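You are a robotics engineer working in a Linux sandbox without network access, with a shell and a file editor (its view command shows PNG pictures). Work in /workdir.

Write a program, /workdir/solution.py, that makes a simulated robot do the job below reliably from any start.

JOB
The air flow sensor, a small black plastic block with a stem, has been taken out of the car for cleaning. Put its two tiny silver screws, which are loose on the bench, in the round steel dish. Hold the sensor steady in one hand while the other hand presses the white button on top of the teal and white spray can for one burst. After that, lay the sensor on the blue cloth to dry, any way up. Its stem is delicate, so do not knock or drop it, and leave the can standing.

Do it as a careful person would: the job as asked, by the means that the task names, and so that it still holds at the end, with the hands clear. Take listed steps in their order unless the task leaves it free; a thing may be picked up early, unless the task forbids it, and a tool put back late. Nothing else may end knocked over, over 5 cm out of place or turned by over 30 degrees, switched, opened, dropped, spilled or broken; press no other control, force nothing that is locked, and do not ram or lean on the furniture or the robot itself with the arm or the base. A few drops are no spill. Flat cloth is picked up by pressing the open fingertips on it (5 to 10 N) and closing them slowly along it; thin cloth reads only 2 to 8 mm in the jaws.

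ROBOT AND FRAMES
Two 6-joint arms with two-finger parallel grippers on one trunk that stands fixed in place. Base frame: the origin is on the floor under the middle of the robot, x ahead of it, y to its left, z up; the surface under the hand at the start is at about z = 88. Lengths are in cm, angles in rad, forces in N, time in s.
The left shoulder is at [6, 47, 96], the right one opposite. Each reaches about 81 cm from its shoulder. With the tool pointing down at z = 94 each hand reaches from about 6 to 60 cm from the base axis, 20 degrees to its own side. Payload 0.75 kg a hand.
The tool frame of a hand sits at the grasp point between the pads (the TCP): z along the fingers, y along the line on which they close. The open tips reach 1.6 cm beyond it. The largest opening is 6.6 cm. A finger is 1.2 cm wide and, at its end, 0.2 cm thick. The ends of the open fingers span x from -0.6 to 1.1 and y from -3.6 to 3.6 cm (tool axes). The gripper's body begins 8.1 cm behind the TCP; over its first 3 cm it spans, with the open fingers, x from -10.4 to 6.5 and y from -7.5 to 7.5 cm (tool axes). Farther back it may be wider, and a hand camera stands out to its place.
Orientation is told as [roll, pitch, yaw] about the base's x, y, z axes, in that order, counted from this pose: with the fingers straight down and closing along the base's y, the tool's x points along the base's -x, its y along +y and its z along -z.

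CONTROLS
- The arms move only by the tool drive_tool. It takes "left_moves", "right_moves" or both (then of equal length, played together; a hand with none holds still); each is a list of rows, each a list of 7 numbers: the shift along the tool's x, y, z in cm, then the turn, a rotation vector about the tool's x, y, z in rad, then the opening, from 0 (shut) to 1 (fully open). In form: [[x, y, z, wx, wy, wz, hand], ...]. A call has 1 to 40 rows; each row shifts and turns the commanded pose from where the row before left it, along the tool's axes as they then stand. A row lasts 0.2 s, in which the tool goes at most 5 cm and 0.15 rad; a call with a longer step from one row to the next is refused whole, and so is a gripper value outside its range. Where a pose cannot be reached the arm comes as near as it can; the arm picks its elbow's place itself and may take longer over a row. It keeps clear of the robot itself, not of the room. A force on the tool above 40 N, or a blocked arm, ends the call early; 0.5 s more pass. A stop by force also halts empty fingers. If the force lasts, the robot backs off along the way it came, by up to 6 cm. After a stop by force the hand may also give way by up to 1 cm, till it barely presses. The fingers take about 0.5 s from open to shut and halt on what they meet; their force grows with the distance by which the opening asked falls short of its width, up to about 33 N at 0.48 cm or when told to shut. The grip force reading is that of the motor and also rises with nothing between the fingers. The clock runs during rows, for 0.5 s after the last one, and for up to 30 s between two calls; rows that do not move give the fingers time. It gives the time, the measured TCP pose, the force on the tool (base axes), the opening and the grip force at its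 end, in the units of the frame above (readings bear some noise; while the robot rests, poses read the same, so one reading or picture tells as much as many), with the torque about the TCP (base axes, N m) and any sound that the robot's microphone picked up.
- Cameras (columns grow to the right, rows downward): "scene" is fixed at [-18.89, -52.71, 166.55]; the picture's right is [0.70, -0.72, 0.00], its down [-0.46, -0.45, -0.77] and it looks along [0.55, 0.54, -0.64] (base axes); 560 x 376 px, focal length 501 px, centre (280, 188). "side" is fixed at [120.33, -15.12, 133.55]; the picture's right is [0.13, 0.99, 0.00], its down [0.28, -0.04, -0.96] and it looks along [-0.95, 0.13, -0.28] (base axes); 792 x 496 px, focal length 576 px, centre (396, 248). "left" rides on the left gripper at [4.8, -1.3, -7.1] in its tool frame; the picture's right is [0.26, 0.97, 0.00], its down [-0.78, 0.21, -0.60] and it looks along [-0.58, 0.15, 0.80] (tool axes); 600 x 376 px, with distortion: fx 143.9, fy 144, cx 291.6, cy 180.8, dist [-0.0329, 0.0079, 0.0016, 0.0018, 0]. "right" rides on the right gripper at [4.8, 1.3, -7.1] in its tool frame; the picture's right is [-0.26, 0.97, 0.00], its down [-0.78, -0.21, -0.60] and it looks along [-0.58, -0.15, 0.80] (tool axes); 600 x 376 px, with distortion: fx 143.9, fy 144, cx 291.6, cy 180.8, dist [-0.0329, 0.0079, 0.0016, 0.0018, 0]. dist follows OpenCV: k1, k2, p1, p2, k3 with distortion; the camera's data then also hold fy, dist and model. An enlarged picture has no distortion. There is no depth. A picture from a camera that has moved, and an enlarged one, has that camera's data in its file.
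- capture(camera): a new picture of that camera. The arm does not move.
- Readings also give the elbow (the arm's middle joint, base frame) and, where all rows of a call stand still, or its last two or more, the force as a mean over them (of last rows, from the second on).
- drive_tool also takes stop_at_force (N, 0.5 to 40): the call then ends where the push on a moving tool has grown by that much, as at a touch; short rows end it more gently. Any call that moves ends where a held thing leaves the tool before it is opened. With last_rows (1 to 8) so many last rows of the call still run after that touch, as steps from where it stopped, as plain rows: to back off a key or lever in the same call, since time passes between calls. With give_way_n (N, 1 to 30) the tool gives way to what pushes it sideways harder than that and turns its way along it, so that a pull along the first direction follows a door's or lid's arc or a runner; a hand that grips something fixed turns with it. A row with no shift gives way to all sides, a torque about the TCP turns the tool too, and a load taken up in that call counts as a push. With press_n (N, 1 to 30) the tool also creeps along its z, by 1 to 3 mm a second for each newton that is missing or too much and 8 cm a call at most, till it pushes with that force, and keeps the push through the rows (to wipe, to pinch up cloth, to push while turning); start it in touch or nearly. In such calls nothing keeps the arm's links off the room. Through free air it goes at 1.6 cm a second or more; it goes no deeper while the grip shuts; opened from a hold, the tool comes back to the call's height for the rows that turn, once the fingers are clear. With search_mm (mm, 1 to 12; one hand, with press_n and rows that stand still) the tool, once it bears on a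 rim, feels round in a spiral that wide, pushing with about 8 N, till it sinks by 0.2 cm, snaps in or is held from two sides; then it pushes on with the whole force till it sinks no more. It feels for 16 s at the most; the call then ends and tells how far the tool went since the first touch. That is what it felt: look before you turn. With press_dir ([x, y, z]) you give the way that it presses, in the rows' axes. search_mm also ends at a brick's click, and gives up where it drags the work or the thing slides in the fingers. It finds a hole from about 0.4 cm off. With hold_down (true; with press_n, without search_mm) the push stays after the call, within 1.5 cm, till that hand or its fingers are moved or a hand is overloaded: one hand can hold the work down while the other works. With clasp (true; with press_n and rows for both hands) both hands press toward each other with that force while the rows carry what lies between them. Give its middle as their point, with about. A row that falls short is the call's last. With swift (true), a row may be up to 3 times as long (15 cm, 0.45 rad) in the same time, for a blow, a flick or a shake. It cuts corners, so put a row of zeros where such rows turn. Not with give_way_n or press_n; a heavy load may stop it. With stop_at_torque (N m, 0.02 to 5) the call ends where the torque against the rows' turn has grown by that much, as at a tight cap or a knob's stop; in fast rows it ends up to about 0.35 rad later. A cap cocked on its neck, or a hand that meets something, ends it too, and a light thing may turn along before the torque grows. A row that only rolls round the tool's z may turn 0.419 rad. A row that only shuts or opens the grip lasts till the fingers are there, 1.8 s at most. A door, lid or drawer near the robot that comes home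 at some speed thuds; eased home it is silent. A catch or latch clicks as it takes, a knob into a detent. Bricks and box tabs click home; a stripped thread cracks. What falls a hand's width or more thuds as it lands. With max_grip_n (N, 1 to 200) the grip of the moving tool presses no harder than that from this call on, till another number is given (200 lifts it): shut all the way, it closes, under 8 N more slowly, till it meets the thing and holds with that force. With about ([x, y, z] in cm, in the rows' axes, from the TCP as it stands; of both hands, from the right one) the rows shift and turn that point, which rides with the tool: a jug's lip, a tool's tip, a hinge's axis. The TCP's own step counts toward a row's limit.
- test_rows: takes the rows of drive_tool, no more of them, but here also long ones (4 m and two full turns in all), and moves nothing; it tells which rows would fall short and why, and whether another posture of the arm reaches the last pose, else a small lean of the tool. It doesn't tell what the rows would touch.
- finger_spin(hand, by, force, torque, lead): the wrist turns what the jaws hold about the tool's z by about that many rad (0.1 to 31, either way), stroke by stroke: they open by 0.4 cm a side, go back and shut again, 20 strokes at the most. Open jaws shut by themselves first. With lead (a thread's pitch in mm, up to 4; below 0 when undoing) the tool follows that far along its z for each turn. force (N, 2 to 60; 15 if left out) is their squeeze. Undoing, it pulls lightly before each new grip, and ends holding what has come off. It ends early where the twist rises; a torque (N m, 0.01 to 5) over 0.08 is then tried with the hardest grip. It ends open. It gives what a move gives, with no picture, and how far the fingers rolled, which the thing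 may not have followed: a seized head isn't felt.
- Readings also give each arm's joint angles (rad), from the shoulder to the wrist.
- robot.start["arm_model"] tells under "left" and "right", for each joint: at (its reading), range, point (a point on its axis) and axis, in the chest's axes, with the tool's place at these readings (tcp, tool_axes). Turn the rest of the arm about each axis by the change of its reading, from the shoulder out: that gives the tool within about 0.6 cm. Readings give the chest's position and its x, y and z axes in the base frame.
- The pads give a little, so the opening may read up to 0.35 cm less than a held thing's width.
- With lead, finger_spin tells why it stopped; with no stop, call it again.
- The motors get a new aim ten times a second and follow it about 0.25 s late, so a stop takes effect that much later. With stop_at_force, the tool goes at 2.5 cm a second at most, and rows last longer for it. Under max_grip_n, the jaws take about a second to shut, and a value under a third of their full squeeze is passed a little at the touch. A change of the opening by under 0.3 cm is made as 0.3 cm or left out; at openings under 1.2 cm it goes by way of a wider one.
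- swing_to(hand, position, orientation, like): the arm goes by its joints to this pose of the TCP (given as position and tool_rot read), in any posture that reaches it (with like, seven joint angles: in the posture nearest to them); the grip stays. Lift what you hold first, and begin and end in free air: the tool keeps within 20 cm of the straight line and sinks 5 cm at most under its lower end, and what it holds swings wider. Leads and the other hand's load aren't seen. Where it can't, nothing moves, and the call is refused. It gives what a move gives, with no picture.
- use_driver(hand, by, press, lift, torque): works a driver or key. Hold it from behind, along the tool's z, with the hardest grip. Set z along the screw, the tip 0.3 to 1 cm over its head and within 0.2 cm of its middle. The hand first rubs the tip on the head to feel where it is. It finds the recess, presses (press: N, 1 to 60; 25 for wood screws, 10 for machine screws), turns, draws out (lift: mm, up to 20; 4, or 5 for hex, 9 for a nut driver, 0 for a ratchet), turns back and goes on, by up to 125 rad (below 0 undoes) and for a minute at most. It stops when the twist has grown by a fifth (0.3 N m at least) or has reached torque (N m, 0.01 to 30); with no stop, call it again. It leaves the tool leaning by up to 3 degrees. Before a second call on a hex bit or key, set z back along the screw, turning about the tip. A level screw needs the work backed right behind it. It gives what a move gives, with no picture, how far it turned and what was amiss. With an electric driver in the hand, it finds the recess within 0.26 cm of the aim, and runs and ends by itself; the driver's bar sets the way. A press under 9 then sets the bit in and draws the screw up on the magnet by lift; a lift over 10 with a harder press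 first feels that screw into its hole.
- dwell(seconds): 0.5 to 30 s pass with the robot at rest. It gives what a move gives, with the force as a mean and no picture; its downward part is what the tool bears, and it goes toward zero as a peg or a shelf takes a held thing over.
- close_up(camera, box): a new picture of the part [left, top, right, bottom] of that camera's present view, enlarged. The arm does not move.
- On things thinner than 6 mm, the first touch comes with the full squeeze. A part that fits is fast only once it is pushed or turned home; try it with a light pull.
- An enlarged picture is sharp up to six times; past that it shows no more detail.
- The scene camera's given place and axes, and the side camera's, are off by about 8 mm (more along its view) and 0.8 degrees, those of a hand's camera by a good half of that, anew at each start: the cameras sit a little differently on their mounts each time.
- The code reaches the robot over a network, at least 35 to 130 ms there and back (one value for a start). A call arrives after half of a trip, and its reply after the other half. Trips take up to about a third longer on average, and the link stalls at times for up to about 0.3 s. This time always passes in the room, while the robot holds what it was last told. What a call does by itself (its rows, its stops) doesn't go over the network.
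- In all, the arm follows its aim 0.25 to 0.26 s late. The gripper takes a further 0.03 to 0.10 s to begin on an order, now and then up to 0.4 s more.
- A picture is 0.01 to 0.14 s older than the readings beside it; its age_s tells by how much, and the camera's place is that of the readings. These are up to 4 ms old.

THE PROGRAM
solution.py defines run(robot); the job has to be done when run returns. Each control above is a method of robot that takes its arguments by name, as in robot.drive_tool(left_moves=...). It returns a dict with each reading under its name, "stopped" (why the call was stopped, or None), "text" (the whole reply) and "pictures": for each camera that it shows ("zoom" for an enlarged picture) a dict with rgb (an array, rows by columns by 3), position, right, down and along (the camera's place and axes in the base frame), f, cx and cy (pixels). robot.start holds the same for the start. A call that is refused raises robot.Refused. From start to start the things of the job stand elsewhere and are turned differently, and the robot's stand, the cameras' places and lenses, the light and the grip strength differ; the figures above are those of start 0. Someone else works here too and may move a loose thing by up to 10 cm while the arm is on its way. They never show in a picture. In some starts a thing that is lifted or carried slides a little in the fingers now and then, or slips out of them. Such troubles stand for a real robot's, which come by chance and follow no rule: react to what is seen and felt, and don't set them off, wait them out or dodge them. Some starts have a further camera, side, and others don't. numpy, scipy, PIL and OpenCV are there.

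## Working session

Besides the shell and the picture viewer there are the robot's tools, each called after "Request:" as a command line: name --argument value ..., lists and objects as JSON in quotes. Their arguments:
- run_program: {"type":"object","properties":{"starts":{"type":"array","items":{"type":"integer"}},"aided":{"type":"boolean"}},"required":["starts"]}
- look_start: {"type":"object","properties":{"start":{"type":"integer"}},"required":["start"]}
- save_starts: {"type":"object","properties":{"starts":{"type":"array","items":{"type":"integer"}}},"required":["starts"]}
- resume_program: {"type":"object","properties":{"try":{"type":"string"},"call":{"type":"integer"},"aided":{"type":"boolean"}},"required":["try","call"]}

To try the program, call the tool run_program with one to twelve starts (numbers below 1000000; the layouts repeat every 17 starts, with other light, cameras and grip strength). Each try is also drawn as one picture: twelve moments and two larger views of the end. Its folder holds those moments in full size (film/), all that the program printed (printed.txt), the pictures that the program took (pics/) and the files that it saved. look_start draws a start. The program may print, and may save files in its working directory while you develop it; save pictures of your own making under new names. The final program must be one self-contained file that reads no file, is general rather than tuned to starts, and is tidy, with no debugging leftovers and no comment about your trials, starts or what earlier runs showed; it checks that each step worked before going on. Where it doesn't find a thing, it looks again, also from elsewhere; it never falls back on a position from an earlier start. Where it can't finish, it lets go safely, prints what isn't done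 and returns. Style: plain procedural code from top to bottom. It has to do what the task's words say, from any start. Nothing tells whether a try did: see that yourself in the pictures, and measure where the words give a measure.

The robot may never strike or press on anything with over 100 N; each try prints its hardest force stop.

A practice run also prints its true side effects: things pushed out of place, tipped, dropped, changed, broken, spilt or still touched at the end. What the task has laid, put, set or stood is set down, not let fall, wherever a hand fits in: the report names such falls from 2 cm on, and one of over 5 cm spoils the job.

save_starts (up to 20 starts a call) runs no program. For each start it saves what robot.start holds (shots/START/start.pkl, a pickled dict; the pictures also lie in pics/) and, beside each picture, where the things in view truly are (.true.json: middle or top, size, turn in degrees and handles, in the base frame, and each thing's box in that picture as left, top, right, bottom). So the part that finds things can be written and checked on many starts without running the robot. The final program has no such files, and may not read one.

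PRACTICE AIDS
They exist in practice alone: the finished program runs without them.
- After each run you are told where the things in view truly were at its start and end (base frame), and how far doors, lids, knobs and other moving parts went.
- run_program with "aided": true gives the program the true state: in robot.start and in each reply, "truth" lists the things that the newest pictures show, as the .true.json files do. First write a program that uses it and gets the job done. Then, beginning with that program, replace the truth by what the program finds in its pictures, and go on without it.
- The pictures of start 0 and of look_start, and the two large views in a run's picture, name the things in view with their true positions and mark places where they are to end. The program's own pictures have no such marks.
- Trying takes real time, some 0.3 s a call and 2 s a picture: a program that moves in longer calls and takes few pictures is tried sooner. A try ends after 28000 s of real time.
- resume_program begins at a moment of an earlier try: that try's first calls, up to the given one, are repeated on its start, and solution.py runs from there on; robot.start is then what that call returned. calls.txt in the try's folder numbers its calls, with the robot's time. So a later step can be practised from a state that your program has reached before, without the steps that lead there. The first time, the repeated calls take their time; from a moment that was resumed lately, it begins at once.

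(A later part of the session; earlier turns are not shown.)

```bash
cd /workdir/dev && cat motion.py shapes.py
```

```text
import numpy as np
import cv2
from scipy import ndimage
from scipy.spatial.transform import Rotation

BENCH, CLUTTER = 88.0, 2.0
HANDS = ("left", "right")
MIRROR = {"left": -1, "right": 1}
UPPER_ARM, FOREARM, HAND, ELBOW_BEND = 30.59, 30.0, 19.97, 0.1958
JOINT_LOW = np.array([-2.9, -1.7, 0.72, -2.9, 0.1, -2.95])
JOINT_HIGH = np.array([2.9, 1.15, 3.0, 2.9, 2.13, 2.95])
JOINT_FRICTION = np.array([0.003, 0.019, 0.009, 0.005, 0.005, 0.005])
FULL_OPENING, TIP, PAD = 6.6, 1.6, 0.25
DOWN = np.diag([-1.0, 1.0, -1.0])
UP = np.array([0.0, 0.0, 1.0])
DISH_FLOOR, DISH_RIM, DISH_RADIUS = 1.35, 4.2, 7.5
arms = {}
cameras = {}
things = {}
failed_grips = []
failed_views = []


class Setback(Exception):
    """A step did not go as planned."""


def turn_x(a):
    return np.array([[1, 0, 0], [0, np.cos(a), -np.sin(a)], [0, np.sin(a), np.cos(a)]])


def turn_y(a):
    return np.array([[np.cos(a), 0, np.sin(a)], [0, 1, 0], [-np.sin(a), 0, np.cos(a)]])


def turn_z(a):
    return np.array([[np.cos(a), -np.sin(a), 0], [np.sin(a), np.cos(a), 0], [0, 0, 1]])


def turn_by(vector):
    return Rotation.from_rotvec(vector).as_matrix()


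def turn_between(a, b):
    return Rotation.from_matrix(a.T @ b).as_rotvec()


def pointing(heading, tilt):
    return turn_z(heading) @ turn_y(-tilt) @ DOWN


def other_hand(hand):
    return HANDS[1 - HANDS.index(hand)]


def middle_of(thing):
    return thing["place"] + thing["axes"] @ thing["shape"]["middle"]


def shoulder(hand):
    return np.array([6.0, -47.0 * MIRROR[hand], 96.0])


def heading_to(hand, point):
    return np.arctan2(point[1] - shoulder(hand)[1], point[0] - shoulder(hand)[0])


def links(hand, q):
    s = MIRROR[hand]
    waist = turn_z(s * q[0])
    elbow = shoulder(hand) + UPPER_ARM * (waist @ turn_y(q[1] + ELBOW_BEND))[:, 2]
    forearm = waist @ turn_y(q[1] + q[2])
    wrist = elbow + FOREARM * forearm[:, 2]
    axes = forearm @ turn_z(s * q[3]) @ turn_y(q[4]) @ turn_z(s * q[5])
    return elbow, wrist, wrist + HAND * axes[:, 2], axes


def tool_pose(hand, q):
    return links(hand, q)[2:]


def joints_for(hand, place, axes):
    s = MIRROR[hand]
    d = place - HAND * axes[:, 2] - shoulder(hand)
    c = (d @ d - UPPER_ARM ** 2 - FOREARM ** 2) / (2 * UPPER_ARM * FOREARM)
    bend = np.arccos(np.clip(c, -1, 1))
    lean = np.arctan2(np.hypot(d[0], d[1]), d[2]) - np.arctan2(FOREARM * np.sin(bend), UPPER_ARM + FOREARM * np.cos(bend))
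    heading = np.arctan2(d[1], d[0])
    m = (turn_z(heading) @ turn_y(lean + bend)).T @ axes
    return np.array([s * heading, lean - ELBOW_BEND, bend + ELBOW_BEND, s * np.arctan2(m[1, 2], m[0, 2]),
                     np.arccos(np.clip(m[2, 2], -1, 1)), s * np.arctan2(m[2, 1], -m[2, 0])])


def joint_room(q):
    return min((q - JOINT_LOW).min(), (JOINT_HIGH - q).min())


FINGER_TIP = np.array([[0.75, 0.05, TIP], [-0.25, 0.05, TIP], [0.75, 0.22, TIP], [-0.25, 0.22, TIP]])
FINGER_ROOT = np.array([[0.55, 0.08, -4.4], [-2.35, 0.6, -4.4], [2.0, 2.74, -4.4], [-1.6, 2.79, -4.4]])
FINGER_BALLS = np.vstack([np.c_[np.linspace(FINGER_TIP, FINGER_ROOT, 7).reshape(-1, 3), np.full(28, 0.2)],
                          [[1.0, 1.7, -5.5, 1.6], [-0.6, 1.7, -5.5, 1.6]]])
BODY_BALLS = np.array([[0, y, -8.3, 2.7] for y in (-5.4, -2.7, 0, 2.7, 5.4)]
                      + [[4.8, 0, -9.3, 2.3], [-7.0, 0, -11.6, 2.8], [-9.0, 0, -10.6, 2.8],
                         [0, 0, -12.5, 3.6], [0, 0, -16, 4.2], [0, 0, -20, 4.0]])


def arm_balls(hand, q, width):
    """Balls that fill the arm: centres, radii, and which of them belong to the fingers and their load."""
    elbow, wrist, place, axes = links(hand, q)
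    finger = FINGER_BALLS + [0, width / 2, 0, 0]
    balls = [finger, finger * [1, -1, 1, 1]]
    held = arms[hand]["held"]
    if held:
        balls.append(np.c_[held["shape"]["balls"][:, :3] @ held["axes"].T + held["place"], held["shape"]["balls"][:, 3]])
    tool = np.vstack(balls + [BODY_BALLS])
    forearm = wrist + np.linspace(0.15, 1, 7)[:, None] * (elbow - wrist)
    radii = np.r_[tool[:, 3], np.full(7, 4.0)]
    return np.vstack([tool[:, :3] @ axes.T + place, forearm]), radii, np.arange(len(radii)) < len(tool) - len(BODY_BALLS)


def gaps(hand, q, width, touching=None):
    """The gaps to the bench, to each known thing and to the other arm. A hand that is to touch nothing also stays over low clutter."""
    points, radii, fingers = arm_balls(hand, q, width)
    heights = points[:, 2] - arms[hand]["level"]
    spans = [np.where(fingers, np.inf, heights) if touching else heights - (CLUTTER if "can" in things else BUTTON_TOP)]
    for name, thing in things.items():
        if name != touching and "shape" in thing:
            r = np.hypot(*(points - middle_of(thing))[:, :2].T)
            spans.append(np.min([np.hypot(np.maximum(0, np.maximum(r - outer, inner - r)), np.maximum(0, heights - top))
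                                 for inner, outer, top in thing["shape"]["bulk"]], 0))
    other = other_hand(hand)
    there, sizes, _ = arm_balls(other, arms[other]["q"], arms[other]["width"])
    spans.append((np.linalg.norm(points[:, None] - there, axis=2) - sizes).min(1) - 1.0)
    return (np.array(spans) - radii).min(1)


def clearance(hand, q, width, touching=None):
    return gaps(hand, q, width, touching).min()


def roominess(hand, place, axes, back, width, touching=None, least=0.6):
    """How well a pose suits the arm, together with the way to it from place + back."""
    path = [joints_for(hand, place + share * back, axes) for share in (0, 0.5, 1)]
    room = min(joint_room(q) for q in path)
    gap = min(clearance(hand, q, width, touching) for q in path) if room > 0 else 0
    if gap < least:
        return -np.inf
    return 3 * np.log(min(gap, least + 3.5)) + 5 * min(room, 0.35) - 0.4 * abs(path[0][3]) - 0.3 * abs(path[0][5])


def best_rating(options):
    return max((option[0] for option in options), default=-np.inf)


def best_of(options, what):
    """The rest of the option whose first entry is highest."""
    best = max(options, key=lambda option: option[0], default=[-np.inf])
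    if best[0] == -np.inf:
        raise Setback(f"no room to {what}")
    return best[1:]


def note(reply):
    for hand in HANDS:
        arm = arms[hand]
        arm["q"] = np.array(reply[hand + "_joint angles"])[[0, 1, 3, 4, 5, 6]]
        arm["place"] = np.array(reply[hand + "_position"])
        arm["axes"] = Rotation.from_euler("xyz", reply[hand + "_tool_rot"]).as_matrix() @ DOWN
        arm["width"] = reply[hand + "_gripper_width"]


def wake_arms(robot):
    for hand in HANDS:
        arms[hand] = {"sag": np.array([0, -0.01, 0, 0, 0, 0.0]), "opening": 1.0, "mount": np.zeros(3),
                      "level": BENCH, "held": None, "clicked": False}
    note(robot.start)
    for hand in HANDS:
        arms[hand]["aim"] = arms[hand]["home"] = joints_for(hand, arms[hand]["place"], arms[hand]["axes"])


def drive(robot, hand, aims, openings=None, **options):
    """Leads the arm through the joint angles, one row for each."""
    arm = arms[hand]
    openings = [arm["opening"]] * len(aims) if openings is None else openings
    for first in range(0, len(aims), 40):
        poses = [tool_pose(hand, q) for q in [arm["aim"], *aims[first:first + 40]]]
        rows = [[float(v) for v in (*(r0.T @ (p1 - p0)), *turn_between(r0, r1), opening)]
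                for (p0, r0), (p1, r1), opening in zip(poses, poses[1:], openings[first:])]
        try:
            reply = robot.drive_tool(**{hand + "_moves": rows}, **options)
        except robot.Refused as refusal:
            raise Setback(f"a move of the {hand} arm was refused: {refusal}")
        note(reply)
        arm["aim"], arm["opening"] = aims[first + len(rows) - 1], rows[-1][6]
        arm["clicked"] |= "click" in reply["text"]
        if reply["stopped"]:
            arm["aim"] = arm["q"] + arm["sag"]
            arm["came from"] = aims[max(np.linalg.norm(aims - arm["aim"], axis=1).argmin() - 3, 0)]
            raise Setback(f"the {hand} arm was stopped: {reply['stopped']}")


def steps_between(hand, q0, q1, pace):
    poses = [tool_pose(hand, q) for q in np.linspace(q0, q1, 7)]
    shift = max(np.linalg.norm(b[0] - a[0]) for a, b in zip(poses, poses[1:]))
    turn = max(np.linalg.norm(turn_between(a[1], b[1])) for a, b in zip(poses, poses[1:]))
    count = int(np.ceil(6 * max(shift / pace, turn / min(0.12, 0.06 * pace), 1e-3)))
    return list(np.linspace(q0, q1, count + 1)[1:])


def follow(robot, hand, path, pace=3.0):
    """Aims ahead of the path by the joints' sag and friction. The lead for friction ends with the move, or the arm creeps on."""
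    arm = arms[hand]
    aims, q = [arm["aim"]], arm["q"]
    for goal in path:
        way = np.sign(goal - q) * (np.abs(goal - q) > 0.002)
        lead = arm["sag"] + way * JOINT_FRICTION
        aims += steps_between(hand, aims[-1], q + lead, 3.0)
        aims += steps_between(hand, aims[-1], goal + lead, pace)
        q = goal
    drive(robot, hand, aims[1:] + [aims[-1], q + arm["sag"]])
    arm["sag"] = arm["sag"] + q - arm["q"]


def reach(robot, hand, place, axes, pace=1.5, within=0.2):
    """Corrects until the tool is there. If it does not get there it may bear on something, so the push is taken off."""
    arm, goal, sags = arms[hand], joints_for(hand, place, axes), []
    for _ in range(4):
        follow(robot, hand, [goal], pace)
        if np.linalg.norm(arm["place"] - place) < within:
            return
        sags.append(arm["sag"] - goal + arm["q"])
    arm["sag"] = sags[0]
    drive(robot, hand, [arm["q"] + arm["sag"]] * 2)


def set_fingers(robot, hand, width, rows=1, **options):
    arm = arms[hand]
    openings = list(np.linspace(arm["opening"], width / FULL_OPENING, rows + 1)[1:]) + [width / FULL_OPENING] * 2
    drive(robot, hand, [arm["aim"]] * len(openings), openings, **options)


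def sink(robot, hand, depths):
    """Lowers the tool step by step. After each, tells how far it lags behind."""
    arm, lag = arms[hand], 0.0
    place, axes = tool_pose(hand, arm["q"])
    height, friction = arm["place"][2], JOINT_FRICTION * np.sign(joints_for(hand, place - UP, axes) - arm["q"])
    for asked in depths:
        lead = arm["sag"] + friction * np.clip(1.2 - lag / 4, 0, 1)
        drive(robot, hand, [joints_for(hand, place - asked * UP, axes) + lead] * 2)
        lag = arm["place"][2] - height + asked
        yield lag


def shift(robot, hand, by, pace=1.5):
    place, axes = tool_pose(hand, arms[hand]["q"])
    goal = joints_for(hand, place + by, axes)
    follow(robot, hand, [np.clip(goal, JOINT_LOW - 0.05, JOINT_HIGH + 0.02)], pace)


def keeps_clear(hand, path, wanted):
    return all((gaps(hand, q, arms[hand]["width"]) >= wanted).all() for a, b in zip(path, path[1:])
               for q in np.linspace(a, b, int(np.abs(b - a)[:5].max() / 0.04 + abs(b - a)[5] / 0.2) + 2))


def travel(robot, hand, goal):
    """Goes to the joint angles through free air, over and round what is in the way."""
    arm = arms[hand]
    start = arm["q"]
    at_ends = np.minimum(gaps(hand, start, arm["width"]), gaps(hand, goal, arm["width"])) - 0.3
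    paths = [[start, goal]]
    for lift, back in [(lift, back) for lift in (0, 4, 9, 15, 22, 30) for back in (0, 8, 16)][1:]:
        raised = []
        for q in (start, goal):
            place, axes = tool_pose(hand, q)
            place = place + turn_z(heading_to(hand, place)) @ [-back, 0, lift]
            raised.append(np.clip(joints_for(hand, place, axes), JOINT_LOW, JOINT_HIGH))
        paths += [[start, raised[1], goal], [start, raised[0], goal], [start, *raised, goal]]
    for margin, path in [(margin, path) for margin in (4.0, 2.5, 1.2) for path in paths]:
        if keeps_clear(hand, path, np.minimum(at_ends, margin)):
            return follow(robot, hand, path[1:], 2.0 if arm["held"] else 3.0)
    raise Setback(f"no clear way for the {hand} arm")


def park(robot, hand):
    arm = arms[hand]
    if np.abs(arm["q"] - arm["home"]).max() > 0.15:
        travel(robot, hand, arm["home"])


def ring(radius, z, x=0.0, y=0.0, count=32):
    a = np.linspace(0, 2 * np.pi, count, endpoint=False)
    return np.c_[x + radius * np.cos(a), y + radius * np.sin(a), np.full(count, z)]


def lathe(*profile):
    return np.vstack([ring(radius, z) for radius, z in profile])


def prism(corners, low, high):
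    return np.array([[x, y, z] for z in (low, high) for x, y in corners])


def fingers(width, margin=0.0):
    one = np.vstack([FINGER_TIP, FINGER_ROOT])
    one = one + margin * np.sign(one - [PAD, 0.18, 0]) + [0, width / 2, 0]
    return {"dark": True, "stacked": False, "contrast": 0.04, "scale": 14, "shown": 0.2, "middle": np.array([0, 0, 1.0]),
            "parts": [one, one * [1, -1, 1]]}


SENSOR = {"sure": 0.47, "size": 5.0, "bulk": [(0, 4.0, 6.1)],
          "balls": np.array([[0, 0.3, 5.3, 2.8], [0, 0, 2.6, 1.1], [0, 0, 0.8, 1.2]]),
          "dark": True, "stacked": False, "contrast": 0.04, "scale": 9, "shown": 0.6, "middle": np.array([0, 0.3, 4.4]),
          "slack": [2, 2, 0.5, 0.06, 0.06, 0.3],
          "sides": [(down, 24) for down in ((0, 0, -1), (0, 0, 1), (0.94, 0.24, -0.24), (-0.84, -0.52, -0.16),
                                            (-0.29, -0.94, -0.15), (0, 0.94, -0.35), (-0.46, 0.81, -0.37))],
          "parts": [
    prism([(-1.53, 1.36), (-1.39, 1.54), (1.46, 1.48), (1.68, 1.25), (2.02, -0.44), (1.57, -1.01), (0.91, -1.31),
           (-0.91, -1.3), (-1.18, -1.11)], 4.7, 6.1),
    prism([(-0.98, 1), (1.48, 1), (1.48, 2.67), (-0.98, 2.67)], 5.05, 5.78),
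    prism([*ring(0.55, 0, -2.01, 1.3, 14)[:, :2], (-1.38, 1.67), (-1.27, -0.36)], 4.68, 5.23),
    prism([*ring(0.55, 0, 1.9, -1.6, 14)[:, :2], (0.28, -1.47), (1.88, -0.6)], 4.68, 5.23),
    lathe((0.83, 0.0), (0.83, 4.8))]}
SCREW = {"sure": 0.48, "size": 1.5, "bulk": [(0, 0.5, 1.7)], "balls": np.array([[0, 0, 0.85, 0.9]]),
         "dark": False, "stacked": False, "contrast": 0.015, "scale": 20, "shown": 0.7, "middle": np.array([0, 0, 1.3]),
         "slack": [2, 2, 0.4, 0.05, 0.05, 0.3], "sides": [((0, 0, -1), 1), ((0, 0, 1), 1), ((1, 0, -0.125), 20)], "parts": [
    lathe((0.35, 1.4), (0.35, 1.6), (0.27, 1.7)), lathe((0.175, 0.0), (0.175, 1.45))]}
CAN = {"sure": 0.56, "size": 7.0, "bulk": [(0, 3.4, 17), (0, 1.7, 20)],
       "dark": False, "stacked": True, "contrast": 0.02, "scale": 8, "shown": 0.3, "middle": np.array([0, 0, 16.0]),
       "slack": [2, 2, 0.6, 0.04, 0.04, 0.01], "sides": [((0, 0, -1), 1)], "parts": [
    ring(0.74, 20), lathe((0.74, 20), (0.74, 18.7)), ring(1.29, 18.3), ring(1.67, 18.3), lathe((1.67, 18.3), (1.67, 17.9)),
    lathe((1.64, 17.9), (2.67, 17.0), (3.02, 15.9)), ring(3.39, 15.9), lathe((3.39, 15.9), (3.39, 15.55)),
    lathe((3.3, 15.55), (3.3, 7.7)), lathe((3.3, 7.7), (3.3, 0))]}
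CAN_BODY = {**CAN, "size": 9.0, "shown": 0.35, "middle": 6 * UP, "parts": CAN["parts"][-2:]}
DISH = {"sure": 0.55, "size": 8.0, "bulk": [(DISH_RADIUS - 1.2, DISH_RADIUS + 0.1, DISH_RIM)],
        "dark": False, "stacked": True, "contrast": 0.02, "scale": 4, "shown": 0.5, "middle": np.array([0, 0, DISH_RIM]),
        "slack": [3, 3, 0.6, 0.04, 0.04, 0.01], "sides": [((0, 0, -1), 1)], "inner": 2, "parts": [
    ring(DISH_RADIUS, 4.1, count=48), lathe((7.2, 4.1), (6.45, 1.0)), ring(6.33, DISH_FLOOR, count=48)]}
SCREW_OPENING, BUTTON_TOP, NOZZLE_HEIGHT = 3.0, 20.0, 19.3
SENSOR_PINCHES = [([-0.35, 0.68, 5.55], [0, 1, 0], 4.0, 3.0), ([0.2, 0.68, 5.7], [0, 1, 0], 4.0, 2.0),
                  ([0.22, 0.3, 5.8], [1, 0.17, 0], 3.25, 1.0), ([0.35, -0.4, 5.7], [1, 0.17, 0], 3.25, 1.1),
                  ([0.25, 2.4, 5.42], [0, 0, 1], 0.73, -2.0)]
ROCKS = (0, -0.15, 0.15, -0.3, 0.3)
LOOKOUTS = np.array([[x, y, BENCH] for x, y in ((33, 5), (52, 5), (33, -15), (50, -32), (30, -38), (35, 28), (58, 28), (58, -14))])
```

```bash
cd /workdir/dev && cat vision.py looking.py
```

```text
def as_view(picture):
    axes = Rotation.from_matrix(np.array([picture["right"], picture["down"], picture["along"]]).T).as_matrix()
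    rgb = np.ascontiguousarray(picture["rgb"])
    return {"rgb": rgb, "place": np.array(picture["position"], float), "axes": axes, "f": picture["f"],
            "centre": np.array([picture["cx"], picture["cy"]]) - 0.5, "size": np.array(rgb.shape[1::-1]),
            "free": np.ones(rgb.shape[:2], np.uint8)}


def pixels(view, points):
    d = (points - view["place"]) @ view["axes"]
    return view["centre"] + view["f"] * d[..., :2] / np.maximum(d[..., 2:], 0.3)


def on_level(view, pixel, z):
    pixel = np.asarray(pixel, float)
    ray = np.concatenate([(pixel - view["centre"]) / view["f"], np.ones(pixel.shape[:-1] + (1,))], -1) @ view["axes"].T
    return view["place"] + ray * (z - view["place"][2]) / np.minimum(ray[..., 2:], -1e-3)


def pixels_per_cm(view, point):
    return view["f"] / max((point - view["place"]) @ view["axes"][:, 2], 0.3)


def sample(image, uv):
    return ndimage.map_coordinates(image, [uv[..., 1], uv[..., 0]], order=1, output=float)


def cover(view, points):
    hull = cv2.convexHull(np.clip(pixels(view, points), -9000, 9000).astype(np.int32))
    cv2.fillConvexPoly(view["free"], hull, 0)


def shrunk(view, factor):
    size = np.maximum(8, view["size"] * min(factor, 1.0)).astype(int)
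    scale = size / view["size"]
    return {**view, "size": size, "f": view["f"] * scale.mean(), "centre": (view["centre"] + 0.5) * scale - 0.5,
            "rgb": cv2.resize(view["rgb"], tuple(size), interpolation=cv2.INTER_AREA),
            "free": cv2.resize(view["free"], tuple(size), interpolation=cv2.INTER_NEAREST)}


def log_grey(view, blur):
    return cv2.GaussianBlur(np.log(view["rgb"].astype(np.float32).mean(2) + 25), (0, 0), blur)


def glare(view):
    return (view["rgb"].min(2) > 247).astype(np.uint8)


def slopes(view, blur):
    grey = log_grey(view, blur)
    return [cv2.Sobel(grey, cv2.CV_32F, 1 - k, k) * view["free"] / 8 for k in (0, 1)]


def outline(view, shape, place, axes, spacing):
    """Points on the shape's visible contours, with their outward normals in the picture and their parts' numbers."""
    hulls = []
    for part in shape["parts"]:
        points = part @ axes.T + place
        uv = pixels(view, points)
        order = cv2.convexHull(uv.astype(np.float32), returnPoints=False)[:, 0]
        edge = np.roll(uv[order], -1, 0) - uv[order]
        length = np.linalg.norm(edge, axis=1) + 1e-9
        hulls.append((points[order], uv[order], np.c_[edge[:, 1], -edge[:, 0]] / length[:, None], length))
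    found, normals = [], []
    for i, (points, uv, normal, length) in enumerate(hulls):
        way = np.r_[0, np.cumsum(length)]
        at = np.arange(min(spacing, way[-1]) / 2, way[-1], max(spacing, way[-1] / 300))
        k = np.searchsorted(way, at) - 1
        share, depth = (at - way[k]) / length[k], np.maximum((points - view["place"]) @ view["axes"][:, 2], 0.3)
        share = share * depth[k] / (share * depth[k] + (1 - share) * np.roll(depth, -1)[k])
        p = points[k] + share[:, None] * (np.roll(points, -1, 0)[k] - points[k])
        keep = np.ones(len(p), bool)
        for j, (_, uv2, normal2, _) in enumerate(hulls):
            outside = (pixels(view, p) @ normal2.T - (uv2 * normal2).sum(1)).max(1)
            if i == shape.get("inner"):
                keep &= j > 0 or outside < -2
            elif j < i or (j > i and not shape["stacked"]):
                keep &= outside > (0.3 if j < i else -0.3)
        found.append(p[keep])
        normals.append(normal[k][keep])
    return np.vstack(found), np.vstack(normals), np.repeat(np.arange(len(found)), [len(p) for p in found])


def edge_strength(shape, gx, gy, nx, ny):
    size = np.hypot(gx, gy) + 1e-6
    across = (gx * nx + gy * ny) / size
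    across = np.maximum(across, 0) if shape["dark"] else np.abs(across)
    return across ** 4 * size / (size + shape["contrast"])


def match(view, shape, poses, radius):
    """Slides each pose's outline over the picture by up to radius cm; gives the best placed ones first."""
    place, axes = poses[0]
    view = shrunk(view, shape["scale"] / pixels_per_cm(view, place + axes @ shape["middle"]))
    r = int(radius * pixels_per_cm(view, place + axes @ shape["middle"])) + 2
    gx, gy = slopes(view, 0.8)
    maps = [cv2.dilate(edge_strength(shape, gx, gy, np.cos(a), np.sin(a)), np.ones((3, 3))) for a in np.arange(16) * np.pi / 8]
    maps = np.pad(np.where(view["free"], maps, 0.25), ((0, 0), (2 * r, 2 * r), (2 * r, 2 * r)), constant_values=0.25)
    results = []
    for place, axes in poses:
        points, normals, _ = outline(view, shape, place, axes, 2.0)
        uv = np.clip(np.round(pixels(view, points)), -r, view["size"] + r - 1).astype(int) + r
        ways = np.round(np.arctan2(normals[:, 1], normals[:, 0]) * 8 / np.pi).astype(int) % 16
        total = sum(maps[k, v:v + 2 * r + 1, u:u + 2 * r + 1] for k, (u, v) in zip(ways, uv)) / len(ways)
        _, score, _, shift = cv2.minMaxLoc(cv2.blur(total, (3, 3)))
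        middle = place + axes @ shape["middle"]
        sight = middle - view["place"]
        ray = sight + view["axes"][:, :2] @ (np.array(shift) - r) / pixels_per_cm(view, middle)
        stretch = sight[2] / ray[2] if ray[2] < -0.15 * np.linalg.norm(ray) and sight[2] < 0 else 1
        results.append((score, place + stretch * ray - sight, axes))
    return sorted(results, key=lambda result: -result[0])


def fit(view, shape, place, axes, slack, span):
    """Draws the outline onto edges up to span cm away. slack is how far each of the six coordinates may be off."""
    middle, change = place + axes @ shape["middle"], np.zeros(6)
    view = shrunk(view, 4 * shape["scale"] / pixels_per_cm(view, middle))
    gx, gy = slopes(view, 1.1)
    telling = view["free"] if shape["dark"] else view["free"] & ~cv2.erode(glare(view), np.ones((7, 7)))
    score = 0.0
    for within in np.geomspace(max(span * pixels_per_cm(view, middle), 3), 2, 8):
        pivot, turned = middle + change[:3], turn_by(change[3:]) @ axes
        points, normals, parts = outline(view, shape, pivot - turned @ shape["middle"], turned, 3.0)
        uv = pixels(view, points)
        seen = sample(telling, uv) > 0.9
        if seen.sum() < 6:
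            break
        points, normals, parts, uv = points[seen], normals[seen], parts[seen], uv[seen]
        steps = np.linspace(-within, within, int(4 * within) | 1)
        probes = uv[:, None] + steps[:, None] * normals[:, None]
        px, py = sample(gx, probes), sample(gy, probes)
        strength = edge_strength(shape, px, py, normals[:, :1], normals[:, 1:])
        peak = (strength * np.sqrt(np.hypot(px, py)) / (1 + 0.3 * (steps / within) ** 2)).argmax(1)
        offset, strength = steps[peak], strength[np.arange(len(peak)), peak]
        d = (points - view["place"]) @ view["axes"]
        slope = view["f"] / d[:, 2:] * np.c_[normals, -(normals * d[:, :2]).sum(1) / d[:, 2]] @ view["axes"].T
        rows = np.c_[slope, np.cross(points - pivot, slope)]
        step, prior = np.zeros(6), np.diag(1 / np.square(slack))
        for spread in (within, within / 2, within / 3):
            weight = strength / (1 + ((offset - rows @ step) / spread) ** 2) ** 2 / 12
            step = np.linalg.solve(rows.T @ (rows * weight[:, None]) + prior, rows.T @ (weight * offset) - prior @ change)
        change = change + step
        support = strength * (np.abs(offset) < 1.9)
        weakest = min([support[parts == k].mean() for k in set(parts) if (parts == k).mean() > 0.15] + [support.mean()])
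        score = (weakest if shape is SCREW else support.mean()) * min(1, seen.mean() / shape["shown"])
    turned = turn_by(change[3:]) @ axes
    return score, middle + change[:3] - turned @ shape["middle"], turned


def wake_cameras(robot):
    """Notes where each camera sits, and the colour cast that it gives to the grey bench."""
    cameras.clear()
    for name, picture in robot.start["pictures"].items():
        view = cameras[name] = as_view(picture)
        if name in HANDS:
            arm = arms[name]
            view["place"], view["axes"] = (view["place"] - arm["place"]) @ arm["axes"], arm["axes"].T @ view["axes"]
        whole = whole_view(name)
        uv = pixels(whole, bench_points(2))
        u, v = uv[sample(whole["free"], uv) > 0.9].astype(int).T
        cast = np.median(view["rgb"][v, u], 0) + 1 if len(u) > 100 else np.ones(3)
        view["balance"] = np.minimum(cast.max() / cast, 1.6)


def fixed_cameras():
    return [camera for camera in cameras if camera not in HANDS]


def hide_fingers(view, hand):
    arm = arms[hand]
    knuckle = prism([(x, arm["width"] / 2 + y) for x in (-1, 2.7) for y in (0.9, 4.6)], -6.0, -3.3)
    palm = prism([(x, y) for x in (-9, 0) for y in (-9, 9)], -6.5, -3.3)
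    for part in fingers(arm["width"], 0.1)["parts"] + [knuckle, knuckle * [1, -1, 1], palm]:
        cover(view, part @ arm["axes"].T + arm["place"])


def whole_view(camera):
    view = dict(cameras[camera])
    if camera in HANDS:
        arm = arms[camera]
        view.update(place=arm["place"] + arm["axes"] @ (view["place"] + arm["mount"]), axes=arm["axes"] @ view["axes"],
                    free=view["free"].copy())
        hide_fingers(view, camera)
    return view


def enlarge(robot, camera, middle, share):
    size = cameras[camera]["size"]
    half = size / 2 * np.clip(share, 1 / 6, 1)
    middle = np.clip(middle, half, size - half)
    box = [int(v) for v in (*(middle - half), *(middle + half))]
    try:
        view = as_view(robot.close_up(camera=camera, box=box)["pictures"]["zoom"])
    except robot.Refused as refusal:
        raise Setback(f"a picture was refused: {refusal}")
    view["rgb"] = np.clip(view["rgb"] * cameras[camera]["balance"], 0, 255).astype(np.uint8)
    if camera in HANDS:
        view["place"] = view["place"] + arms[camera]["axes"] @ arms[camera]["mount"]
        hide_fingers(view, camera)
    return view


def look(robot, camera, point, radius):
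    """An enlarged picture of everything within radius cm of the point."""
    whole = whole_view(camera)
    uv = np.clip(pixels(whole, point + radius * np.vstack([np.eye(3), -np.eye(3)]) @ whole["axes"].T), 0, whole["size"])
    return enlarge(robot, camera, (uv.min(0) + uv.max(0)) / 2, (np.ptp(uv, axis=0) / whole["size"]).max())


def tiles(robot, camera, points, scale):
    """Enlarged pictures, at about scale px a cm, that between them show all of the points that the camera sees."""
    whole = whole_view(camera)
    points = points[sample(whole["free"], pixels(whole, points)) > 0.9]
    uv, shares = pixels(whole, points), np.clip([pixels_per_cm(whole, p) / scale for p in points], 0, 1)
    left = shares > 1 / 8
    shares = np.maximum(shares, 1 / 6)
    while left.sum() > 2:
        shows = (np.abs(uv[:, None] - uv) < 0.45 * shares[:, None, None] * whole["size"]).all(2) & (shares[:, None] < 1.5 * shares)
        best = (shows & left).sum(1).argmax()
        left &= ~shows[best]
        yield enlarge(robot, camera, uv[best], shares[best])


def measure_mount(robot, hand):
    """Finds where the hand's camera sits against the fingertips that it sees. Tells whether they showed clearly."""
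    arm, shape = arms[hand], fingers(arms[hand]["width"])
    view = look(robot, hand, arm["place"] + arm["axes"] @ [0, 0, 1.0], 5.0)
    black = 1.5 * np.percentile(view["rgb"][view["size"][1] // 2:].mean(2), 15) + 14
    view.update(rgb=np.maximum(view["rgb"], min(int(black), 90)), free=np.ones_like(view["free"]))
    poses = [(arm["place"] + depth * view["axes"][:, 2], arm["axes"]) for depth in np.arange(-3, 3.1, 0.3)]
    slack = [2, 2, 2, 0.008, 0.008, 0.008]
    score, place, axes = max((fit(view, shape, *pose[1:], slack, 0.4) for pose in match(view, shape, poses, 2.2)[:12]),
                             key=lambda result: result[0])
    if score > 0.55:
        arm["mount"] = arm["mount"] + (arm["place"] - place + (arm["axes"] - axes) @ shape["middle"]) @ arm["axes"]
    print('mount', hand, round(score, 2), arm["mount"])
    return score > 0.66


def bench_points(spacing):
    points = np.array([[x, y, BENCH] for x in np.arange(20, 73, spacing) for y in np.arange(-56, 57, spacing)])
    return points[in_reach(points)]


def in_reach(points):
    distance = np.min([np.linalg.norm((points - shoulder(hand))[..., :2], axis=-1) for hand in HANDS], 0)
    return (distance < 78) & (points[..., 0] > 17) & (points[..., 0] < 74) & (np.abs(points[..., 1]) < 58)
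```

```bash
cd /workdir/dev && cat finding.py planning.py
```

```text
def resting(shape, down):
    """The turn and the lift that rest a shape on the side that faces down."""
    down = np.array(down) / np.linalg.norm(down)
    axes = turn_y(-np.arccos(-down[2])).T @ turn_z(-np.arctan2(down[1], down[0]))
    return axes, -(np.vstack(shape["parts"]) @ axes.T)[:, 2].min()


def poses_at(shape, point, level=BENCH):
    poses = []
    for down, turns in shape["sides"]:
        side, lift = resting(shape, down)
        for yaw in np.arange(turns) * 2 * np.pi / turns:
            axes = turn_z(yaw) @ side
            poses.append((np.r_[(point - axes @ shape["middle"])[:2], level + lift], axes))
    return poses


def at_depths(view, shape, place, axes):
    """The pose, and the same nearer to the camera and farther from it where that changes the thing's looks."""
    sight = place + axes @ shape["middle"] - view["place"]
    steps = 0 if shape is SCREW or np.linalg.norm(sight) > 50 else 5
    return [(place + 0.04 * step * sight, axes) for step in sorted(range(-steps, steps + 1), key=abs)]


def loneness(view, place, axes):
    """From 0 to 1, how well a screw in this pose shows as something grey and finely drawn on plain, even ground."""
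    view = shrunk(view, 30 / pixels_per_cm(view, place))
    scale = np.clip(pixels_per_cm(view, place), 5, 30)
    points, normals, _ = outline(view, SCREW, place, axes, 3.0)
    inside, *around = (pixels(view, points) + away * scale * normals for away in (-0.1, 0.35, 0.65, 0.95))
    around = np.vstack(around)[sample(view["free"], np.vstack(around)) > 0.9]
    if len(around) < 6:
        return 0.0
    grey, rgb = log_grey(view, 0.03 * scale), colours(view)
    detail = cv2.GaussianBlur(np.abs(grey - log_grey(view, 0.12 * scale)), (0, 0), 0.06 * scale)
    plain = 1 / (1 + (3 * sample(detail, around) / (np.percentile(sample(detail, inside), 25) + 1e-4)) ** 2)
    even = np.abs(sample(grey, around) - np.median(sample(grey, around))) < 0.3
    return np.mean(plain * even) * np.mean(sample(rgb.max(0) / (rgb.min(0) + 10), inside) < 1.5)


def settle(view, shape, place, axes, height):
    """The thing as fitted from this pose. It counts for less if it has to leave the height given."""
    score, place, axes = fit(view, shape, place, axes, shape["slack"], 3 / shape["scale"])
    if shape is SCREW:
        score += 0.45 * (loneness(view, place, axes) - 0.6) + 0.05 * (axes[2, 2] > 0.7)
    return {"shape": shape, "score": score - 0.03 * (place[2] - height) ** 2, "place": place, "axes": axes}


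def refine(view, shape, poses, radius, tries=1):
    """The best fit among the poses, each of which may be up to radius cm off."""
    results = []
    for _, rough, axes in match(view, shape, poses, radius)[:tries]:
        start = match(view, shape, at_depths(view, shape, rough, axes), min(radius, 1.5))[0][1]
        results.append(settle(view, shape, start, axes, rough[2]))
    return max(results, key=score_of)


def refit(view, thing, radius):
    """Fits a thing that may be up to radius cm off or lie another way up."""
    shape, pose = thing["shape"], (thing["place"], thing["axes"])
    found = max(settle(view, shape, *pose, pose[0][2]), refine(view, shape, [pose], radius), key=score_of)
    if found["score"] > 0.75 and shape is not SCREW:
        return found
    poses = poses_at(shape, middle_of(thing), floor_of(thing))
    if len(poses) == 1:
        poses = [(thing["place"] + offset, np.eye(3)) for offset in ring(0.7 * radius, 0, count=8)]
        radius *= 0.6
    other = refine(view, shape, poses, radius, 8)
    return other if other["score"] > found["score"] + (0.1 if shape is SCREW else 0.03) else found


def colours(view):
    return np.moveaxis(cv2.GaussianBlur(view["rgb"].astype(np.float32), (0, 0), 1.0) + 1, 2, 0)


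def blobs(view, mask, height, smallest, largest):
    """The places of the mask's patches that are within reach and of a length, in cm, between the two given."""
    _, _, boxes, centres = cv2.connectedComponentsWithStats(mask.astype(np.uint8) & view["free"])
    places = on_level(view, centres[1:], BENCH + height)
    return [place for place, box in zip(places, boxes[1:])
            if in_reach(place) and smallest < box[2:4].max() / pixels_per_cm(view, place) < largest]


def cans_in(view):
    r, g, b = colours(view)
    teal = cv2.morphologyEx(((g > 1.6 * r) & (b > 0.8 * g) & (b < 1.3 * g)).astype(np.uint8), cv2.MORPH_CLOSE, np.ones((5, 5)))
    found = [refine(view, CAN, poses_at(CAN, place), 6.0) for place in blobs(view, teal, 11.5, 3, 24)]
    return [refine(view, CAN, poses_at(CAN, can["place"]), 2.0) for can in found]


def dishes_in(view):
    points = bench_points(7)
    points = points[sample(view["free"], pixels(view, points + DISH_RIM * UP)) > 0.9]
    if len(points) == 0:
        return []
    rough = match(view, DISH, [(point, np.eye(3)) for point in points], 5.0)[:5]
    return [refine(view, DISH, [pose[1:]], 2.0) for pose in rough if in_reach(pose[1])]


def is_blue(view):
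    r, g, b = colours(view)
    washed_out = (b > 248) & (g > 1.04 * r) & (b > 1.08 * r)
    return ((b > 1.4 * r) & (b > 1.1 * g) & (g > 1.12 * r) & (b > 100) | washed_out).astype(np.uint8)


def cloths_in(view):
    grid = np.stack([*np.meshgrid(np.arange(15, 85, 0.5), np.arange(-65, 65, 0.5)), np.full((260, 140), BENCH)], -1)
    plan = (sample(is_blue(view) & view["free"], pixels(view, grid)) > 0.5).astype(np.uint8)
    plan = cv2.morphologyEx(plan, cv2.MORPH_OPEN, np.ones((5, 5)))
    found = []
    for contour in cv2.findContours(plan, cv2.RETR_EXTERNAL, cv2.CHAIN_APPROX_SIMPLE)[0]:
        corners = cv2.convexHull(grid[contour[:, 0, 1], contour[:, 0, 0], :2].astype(np.float32))
        centre, sides, _ = cv2.minAreaRect(corners)
        if max(sides) < 27:
            found.append({"score": cv2.contourArea(corners) / 400, "place": np.r_[centre, BENCH], "corners": corners})
    return found


def sensors_in(view):
    light = view["rgb"].max(2)
    size = np.clip(int(9 * pixels_per_cm(view, on_level(view, view["size"] / 2, BENCH))), 15, 300)
    ground = cv2.morphologyEx(cv2.medianBlur(light, 5), cv2.MORPH_CLOSE, np.ones((size, size)))
    dark = cv2.morphologyEx((light < 0.6 * ground).astype(np.uint8), cv2.MORPH_OPEN, np.ones((3, 3)))
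    return [refine(view, SENSOR, poses_at(SENSOR, place), 3.5, 8) for place in blobs(view, dark, 3.0, 3.5, 12)]


def specks(view, scale):
    """How far each pixel stands out, darker or lighter, from every straight line of 3 cm through it."""
    grey, half = log_grey(view, 0.07 * scale), int(1.5 * scale)
    closed, opened = [], []
    for way in ring(half, 0, count=64)[:32, :2].round().astype(int):
        line = cv2.line(np.zeros((2 * half + 1,) * 2, np.uint8), half - way, half + way, 1)
        line |= line[::-1, ::-1]
        closed.append(cv2.morphologyEx(grey, cv2.MORPH_CLOSE, line))
        opened.append(cv2.morphologyEx(grey, cv2.MORPH_OPEN, line))
    return np.maximum(np.min(closed, 0) - grey, grey - np.max(opened, 0)) * view["free"]


def screws_in(view):
    """Grey specks on plain ground, scored by a screw's outline. Seen from straight above, they count for less."""
    scale = pixels_per_cm(view, on_level(view, view["size"] / 2, BENCH))
    view = shrunk(view, 16 / scale)
    scale = np.clip(scale, 8, 16)
    rgb = cv2.blur(view["rgb"], (5, 5)).astype(np.float32)
    grey = (rgb.max(2) < 1.3 * rgb.min(2) + 5) | (is_blue(view) > 0)
    busy = cv2.blur(np.abs(log_grey(view, 0.07 * scale) - log_grey(view, 0.25 * scale)), (5, 5)) > 0.03
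    plain = grey & ~busy & (rgb.mean(2) > 60)
    marked = cv2.dilate((cv2.blur(specks(view, scale), (3, 3)) > 0.11).astype(np.uint8), np.ones((int(0.5 * scale),) * 2))
    found = []
    for place in blobs(view, marked, 1.0, 0.9, 4.0):
        around = pixels(view, place + lathe((1.5, 0), (2.0, 0)) @ view["axes"].T)
        around = around[sample(view["free"], around) > 0.9]
        if len(around) < 36 or in_dish(place) or not sample(grey, pixels(view, place[None]))[0] > 0.5:
            continue
        if sample(plain, around).mean() > 0.35 and sample(marked, around).mean() < 0.12:
            screw, sight = refine(view, SCREW, poses_at(SCREW, place), 1.3, 3), view["place"] - place
            screw["score"] *= np.clip(np.hypot(*sight[:2]) / sight[2] / 0.7, 0.6, 1)
            found.append(screw)
    return found


def screws_near(view, places, radius):
    """The best screw within radius cm of each place and at its height."""
    return [refine(view, SCREW, poses_at(SCREW, place, place[2]), radius, 4) for place in places]


def screw_beside(view, screw):
    """The best screw next to the one given, which would otherwise outscore it."""
    view = {**view, "free": view["free"].copy()}
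    cover(view, np.vstack(SCREW["parts"]) @ screw["axes"].T + screw["place"])
    return screws_near(view, [np.r_[middle_of(screw)[:2], floor_of(screw)]], 2.8)[0]


def distinct(screws, least):
    """The screws that score over the least, the best first; of two at one spot, only the better."""
    kept, centres = [], []
    for screw in sorted(screws, key=score_of, reverse=True):
        centre = screw["place"] + screw["axes"] @ [0, 0, 0.85]
        if screw["score"] > least and all(apart(centre, other) > 0.55 for other in centres):
            kept.append(screw)
            centres.append(centre)
    return kept


def apart(a, b):
    return np.linalg.norm((a - b)[:2])


def in_dish(place):
    return "dish" in things and apart(place, things["dish"]["place"]) < DISH_RADIUS


def behind_can(view, place):
    sight = np.linspace(view["place"], place, 80) - things["can"]["place"]
    return ((np.hypot(*sight[:, :2].T) < 3.0) & (sight[:, 2] < 16)).any()


def score_of(thing):
    return thing["score"]


def slants(hand, point, tilts):
    """Tool axes that lean toward the point, each with its angle off the line from the shoulder and its tilt."""
    for off in np.arange(-10, 11) * np.pi / 12:
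        for tilt in tilts:
            yield pointing(heading_to(hand, point) + off, tilt), abs(off), tilt


def backdrop(point, axes):
    """From 0 to 1, how much of the can shows right behind a small thing at the point, seen from a tool with these axes."""
    if "can" not in things:
        return 0
    ahead = np.cross(axes[:, 1], UP)
    return np.clip((5.5 - apart(point + 4 * ahead, things["can"]["place"])) / 2.5, 0, 1)


def staleness(axes, earlier):
    """How much the tool's axes are like earlier ones that came to nothing."""
    return sum(8 * np.exp(-np.sum((axes - other) ** 2) / 0.1) for other in earlier)


def plan_lookout(hand, point, heights):
    """The joints from which the hand looks at the point from well clear of everything."""
    options = []
    for height in heights:
        for axes, off, tilt in slants(hand, point, (0.1, 0.3, 0.45, 0.6, 0.75, 0.9)):
            if off < 1.1:
                place = point - height / np.cos(tilt) * axes[:, 2]
                rating = roominess(hand, place, axes, 0 * UP, FULL_OPENING, least=3.0) - 2 * abs(tilt - 0.45) - off - 0.4 * height
                rating -= 2 * backdrop(point, axes) * (point[2] < BENCH + 2) + staleness(axes, failed_views)
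                options.append((rating, joints_for(hand, place, axes)))
    return best_of(options, "look")[0]


def screw_grip(screw, axes):
    """The place of the TCP that puts the pads on the screw's upper end, or just over its head if it lies."""
    upright = screw["axes"][2, 2]
    end = screw["place"] + screw["axes"] @ [0, 0, 0.3 if upright < -0.7 else 1.5]
    return end - (axes @ [0.2, 0, 0.85] if abs(upright) > 0.7 else axes @ [0.4, 0, 1.35] - 0.35 * UP)


def plan_screw_pick(hand):
    screw, options = things["screw"], []
    for axes, off, tilt in slants(hand, screw["place"], (0, 0.2, 0.35, 0.5, 0.65, 0.8, 0.95)):
        rating = roominess(hand, screw_grip(screw, axes), axes, -7 * axes[:, 2], SCREW_OPENING, "screw")
        rating -= 6 * (axes[:, 1] @ screw["axes"][:, 2]) ** 2 + 3 * backdrop(screw["place"], axes) + staleness(axes, failed_grips)
        options.append((rating - 2 * abs(tilt - 0.35) - 0.1 * off, axes))
    return best_of(options, "take the screw")[0]


def way_out(axes):
    return 3 * UP - 5 * axes[:, 2]


def plan_release(hand, taken, falls=(0.5, 0.8, 1.1, 1.4, 1.8, 2.4, 3.0, 3.6)):
    """A spot on the dish's floor, from its middle and away from those taken, and the tool's pose that sets the screw there."""
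    options, held = [], arms[hand]["held"]
    ends = np.array([[0.8, 0, TIP], [-0.3, 0, TIP]])
    if held:
        ends = np.vstack([ends, np.vstack(SCREW["parts"]) @ held["axes"].T + held["place"]])
    offsets = np.vstack([ring(3.3, 0, count=8), ring(2.0, 0, count=8), ring(0.7, 0, count=2)])
    for offset in offsets @ turn_z(heading_to(hand, things["dish"]["place"])).T:
        spot = things["dish"]["place"] * [1, 1, 0] + offset + (arms[hand]["level"] + DISH_FLOOR) * UP
        crowding = max([0] + [3.3 - apart(offset, other) for other in taken]) + 0.5 * (offset @ offset < 1)
        for tilt in np.arange(0.2, 0.95, 0.05):
            axes = pointing(heading_to(hand, spot), tilt)
            for fall in falls:
                place = spot - axes @ ends[(ends @ axes[2]).argmin()] + fall * UP
                room = roominess(hand, place, axes, way_out(axes), 1.8, "bench", 0.85)
                options.append((room - abs(tilt - 0.35) - 1.5 * crowding - 3.5 * fall - 10 * max(0, fall - 1.2), offset, place, axes))
                if room > 2:
                    break
    return best_of(options, "reach into the dish")


def dish_hands():
    """The hands that get nearest to the dish's floor."""
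    for fall in (1.4, 2.4, 3.6):
        hands = [hand for hand in HANDS if works(plan_release, hand, [], [fall])]
        if hands:
            return hands
    raise Setback("the dish is out of reach")


def sensor_grips():
    """Tool poses, in the sensor's frame, that pinch its block and leave the stem and the ears free."""
    skin = [np.linspace(part, np.roll(part, step, 0), 8) for part in SENSOR["parts"] for step in (1, len(part) // 2)]
    skin, grips = np.vstack([lines.reshape(-1, 3) for lines in skin]), []
    for centre, across, width, worth in SENSOR_PINCHES:
        y = np.array(across) / np.linalg.norm(across)
        first = np.cross(y, [0.1, 0.2, 1] if abs(y[2]) < 0.9 else [1, 0, 0])
        for angle, shy in [(angle, shy) for angle in np.arange(36) * np.pi / 18 for shy in (0, 0.35, 0.7)]:
            z = turn_by(angle * y) @ first / np.linalg.norm(first)
            axes = np.c_[np.cross(y, z), y, z]
            tip = centre + (0.7 - shy) * z
            aside, gap, deep = ((skin - tip) @ axes).T
            padded = gap[(np.abs(aside) < 0.4) & (deep < -0.35) & (deep > -2)]
            jutting = np.abs(gap) > width / 2 + 0.32
            margin = np.maximum(np.abs(aside) - 0.5 + 0.08 * deep, deep)[jutting].min(initial=0.7)
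            if len(padded) and np.ptp(padded) > width - 0.3 and margin > 0.2:
                grips += [(worth - 4 * shy + 5 * margin, tip - turned @ [PAD, 0, TIP], turned, width)
                          for turned in (axes, axes @ turn_z(np.pi))]
    return grips


def ways_to_lay(hand, held, goal, rocks):
    """Rated spots near the goal, each with a pose of the tool that rests the held sensor there on one of its sides."""
    points = np.vstack(SENSOR["parts"]) @ held["axes"].T + held["place"]
    tips, heading = np.vstack(fingers(held["width"] + 1.2)["parts"]), turn_z(heading_to(hand, goal))
    offsets = np.array([[0, 0, 0], [-2.5, 0, 0], [-5, 0, 0], [0, 4, 0], [0, -4, 0], [-3.5, 3.5, 0], [-3.5, -3.5, 0]]) @ heading.T
    for down, rock in [(down, rock) for down, _ in SENSOR["sides"][1:] for rock in rocks]:
        tool = resting(SENSOR, down)[0] @ held["axes"].T @ turn_y(rock)
        free = (tips @ tool[2]).min() - (points @ tool[2]).min()
        if tool[2, 2] > -0.3 or free < -0.9:
            continue
        for axes in [turn_z(yaw) @ tool for yaw in np.arange(18) * np.pi / 9]:
            lying = points @ axes.T
            foot = np.r_[(lying.min(0) + lying.max(0))[:2] / 2, lying[:, 2].min() + min(free, 0) - 0.2]
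            for offset in offsets:
                spot = np.r_[goal[:2], arms[hand]["level"]] + offset
                rating = roominess(hand, spot - foot, axes, 8 * UP, held["width"] + 1.2, "sensor")
                rating += min(free, 1) - 12 * max(0, 0.15 - free) - 12 * abs(rock) - 0.12 * offset @ offset
                yield rating, spot, spot - foot, axes


def plan_lay(hand, goal):
    return best_of(ways_to_lay(hand, arms[hand]["held"], goal, ROCKS), "lay the sensor down")


def plan_sensor_pick(hands):
    """The hand and the grip, in the sensor's frame, that suit taking it, spraying it and laying it down."""
    sensor, options, choices = things["sensor"], [], []
    pressing = {hand: max(best_rating(ways_to_press(other_hand(hand))), -50) for hand in hands}
    for worth, inner_place, inner_axes, width in sensor_grips():
        place, axes = sensor["place"] + sensor["axes"] @ inner_place, sensor["axes"] @ inner_axes
        opening, tilt = min(width + 2.6, FULL_OPENING), np.arccos(-axes[2, 2])
        free = (np.vstack(fingers(opening)["parts"]) @ axes.T + place)[:, 2].min() - floor_of(sensor)
        if tilt < 1.15 and free > 0.15:
            held = {"shape": SENSOR, "place": -inner_place @ inner_axes, "axes": inner_axes.T, "width": width}
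            worth += 2 * min(free, 1) - 3 * abs(tilt - 0.6) - staleness(axes, failed_grips)
            options += [(roominess(hand, place, axes, -8 * axes[:, 2], opening, "sensor", 1.0) + worth, hand, held) for hand in hands]
    options = sorted((option for option in options if option[0] > -np.inf), key=lambda option: -option[0])
    for rocks, (rating, hand, held) in [(rocks, option) for rocks in (ROCKS[:1], ROCKS[1:]) for option in options]:
        if sum(choice[1] == hand for choice in choices) < 15:
            ease = best_rating(ways_to_lay(hand, held, things["cloth"]["place"], rocks))
            if ease > -np.inf:
                choices.append((rating + ease + 0.5 * pressing[hand], hand, held))
    return best_of(choices, "take the sensor")


def floor_of(thing):
    return thing["place"][2] + (np.vstack(thing["shape"]["parts"]) @ thing["axes"][2]).min(initial=0)


def works(step, *arguments):
    try:
        step(*arguments)
    except Setback:
        return False
    return True


def button_pose(axes):
    """The place of the TCP that puts the lowest corner of the shut fingers on the middle of the button."""
    can = things["can"]
    return can["place"] + can["axes"] @ [0, 0, BUTTON_TOP] - axes @ [0.75, 0, TIP]


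def way_from_button(axes):
    return 1.5 * UP - 6.5 * axes[:, 2]


def ways_to_press(hand):
    for tilt in np.arange(0.5, 1.47, 0.04):
        axes = pointing(heading_to(hand, things["can"]["place"]), tilt)
        rating = roominess(hand, button_pose(axes), axes, way_from_button(axes), FULL_OPENING, "can")
        rating -= 0.25 * staleness(axes, failed_grips)
        yield rating + 3 * min(joints_for(hand, button_pose(axes), axes)[2], 1.3) - 2 * tilt, axes


def plan_press(hand):
    return best_of(ways_to_press(hand), "press the button")[0]


def plan_presenting(hand, nozzle):
    """The tool's pose that holds the sensor's stem in the way of the spray, with the hand out of it."""
    held, options = arms[hand]["held"], []
    stem = held["place"] + held["axes"] @ [0, 0, 1.8]
    mismatch = arms[hand].get("can", np.inf) - arms[other_hand(hand)].get("can", 0)
    can = things["can"]["place"] + (mismatch if np.linalg.norm(mismatch) < 4 else 0)
    for distance, roll in [(distance, roll) for distance in (12, 14, 16) for roll in np.arange(-2, 3) * 1.2]:
        spot = can + NOZZLE_HEIGHT * UP + distance * nozzle
        for axes, off, tilt in slants(hand, spot, (0.4, 0.7, 1.0, 1.3)):
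            axes = axes @ turn_z(roll)
            place = spot - axes @ stem
            lengthwise, shielding = abs((axes @ held["axes"])[:, 2] @ nozzle), max(0, axes[:, 2] @ nozzle)
            rating = roominess(hand, place, axes, 0 * UP, held["width"], least=1.5) - 0.6 * distance
            options.append((rating - 2 * lengthwise - 3 * shielding - abs(tilt - 0.7), place, axes))
    return best_of(options, "hold the sensor before the can")
```

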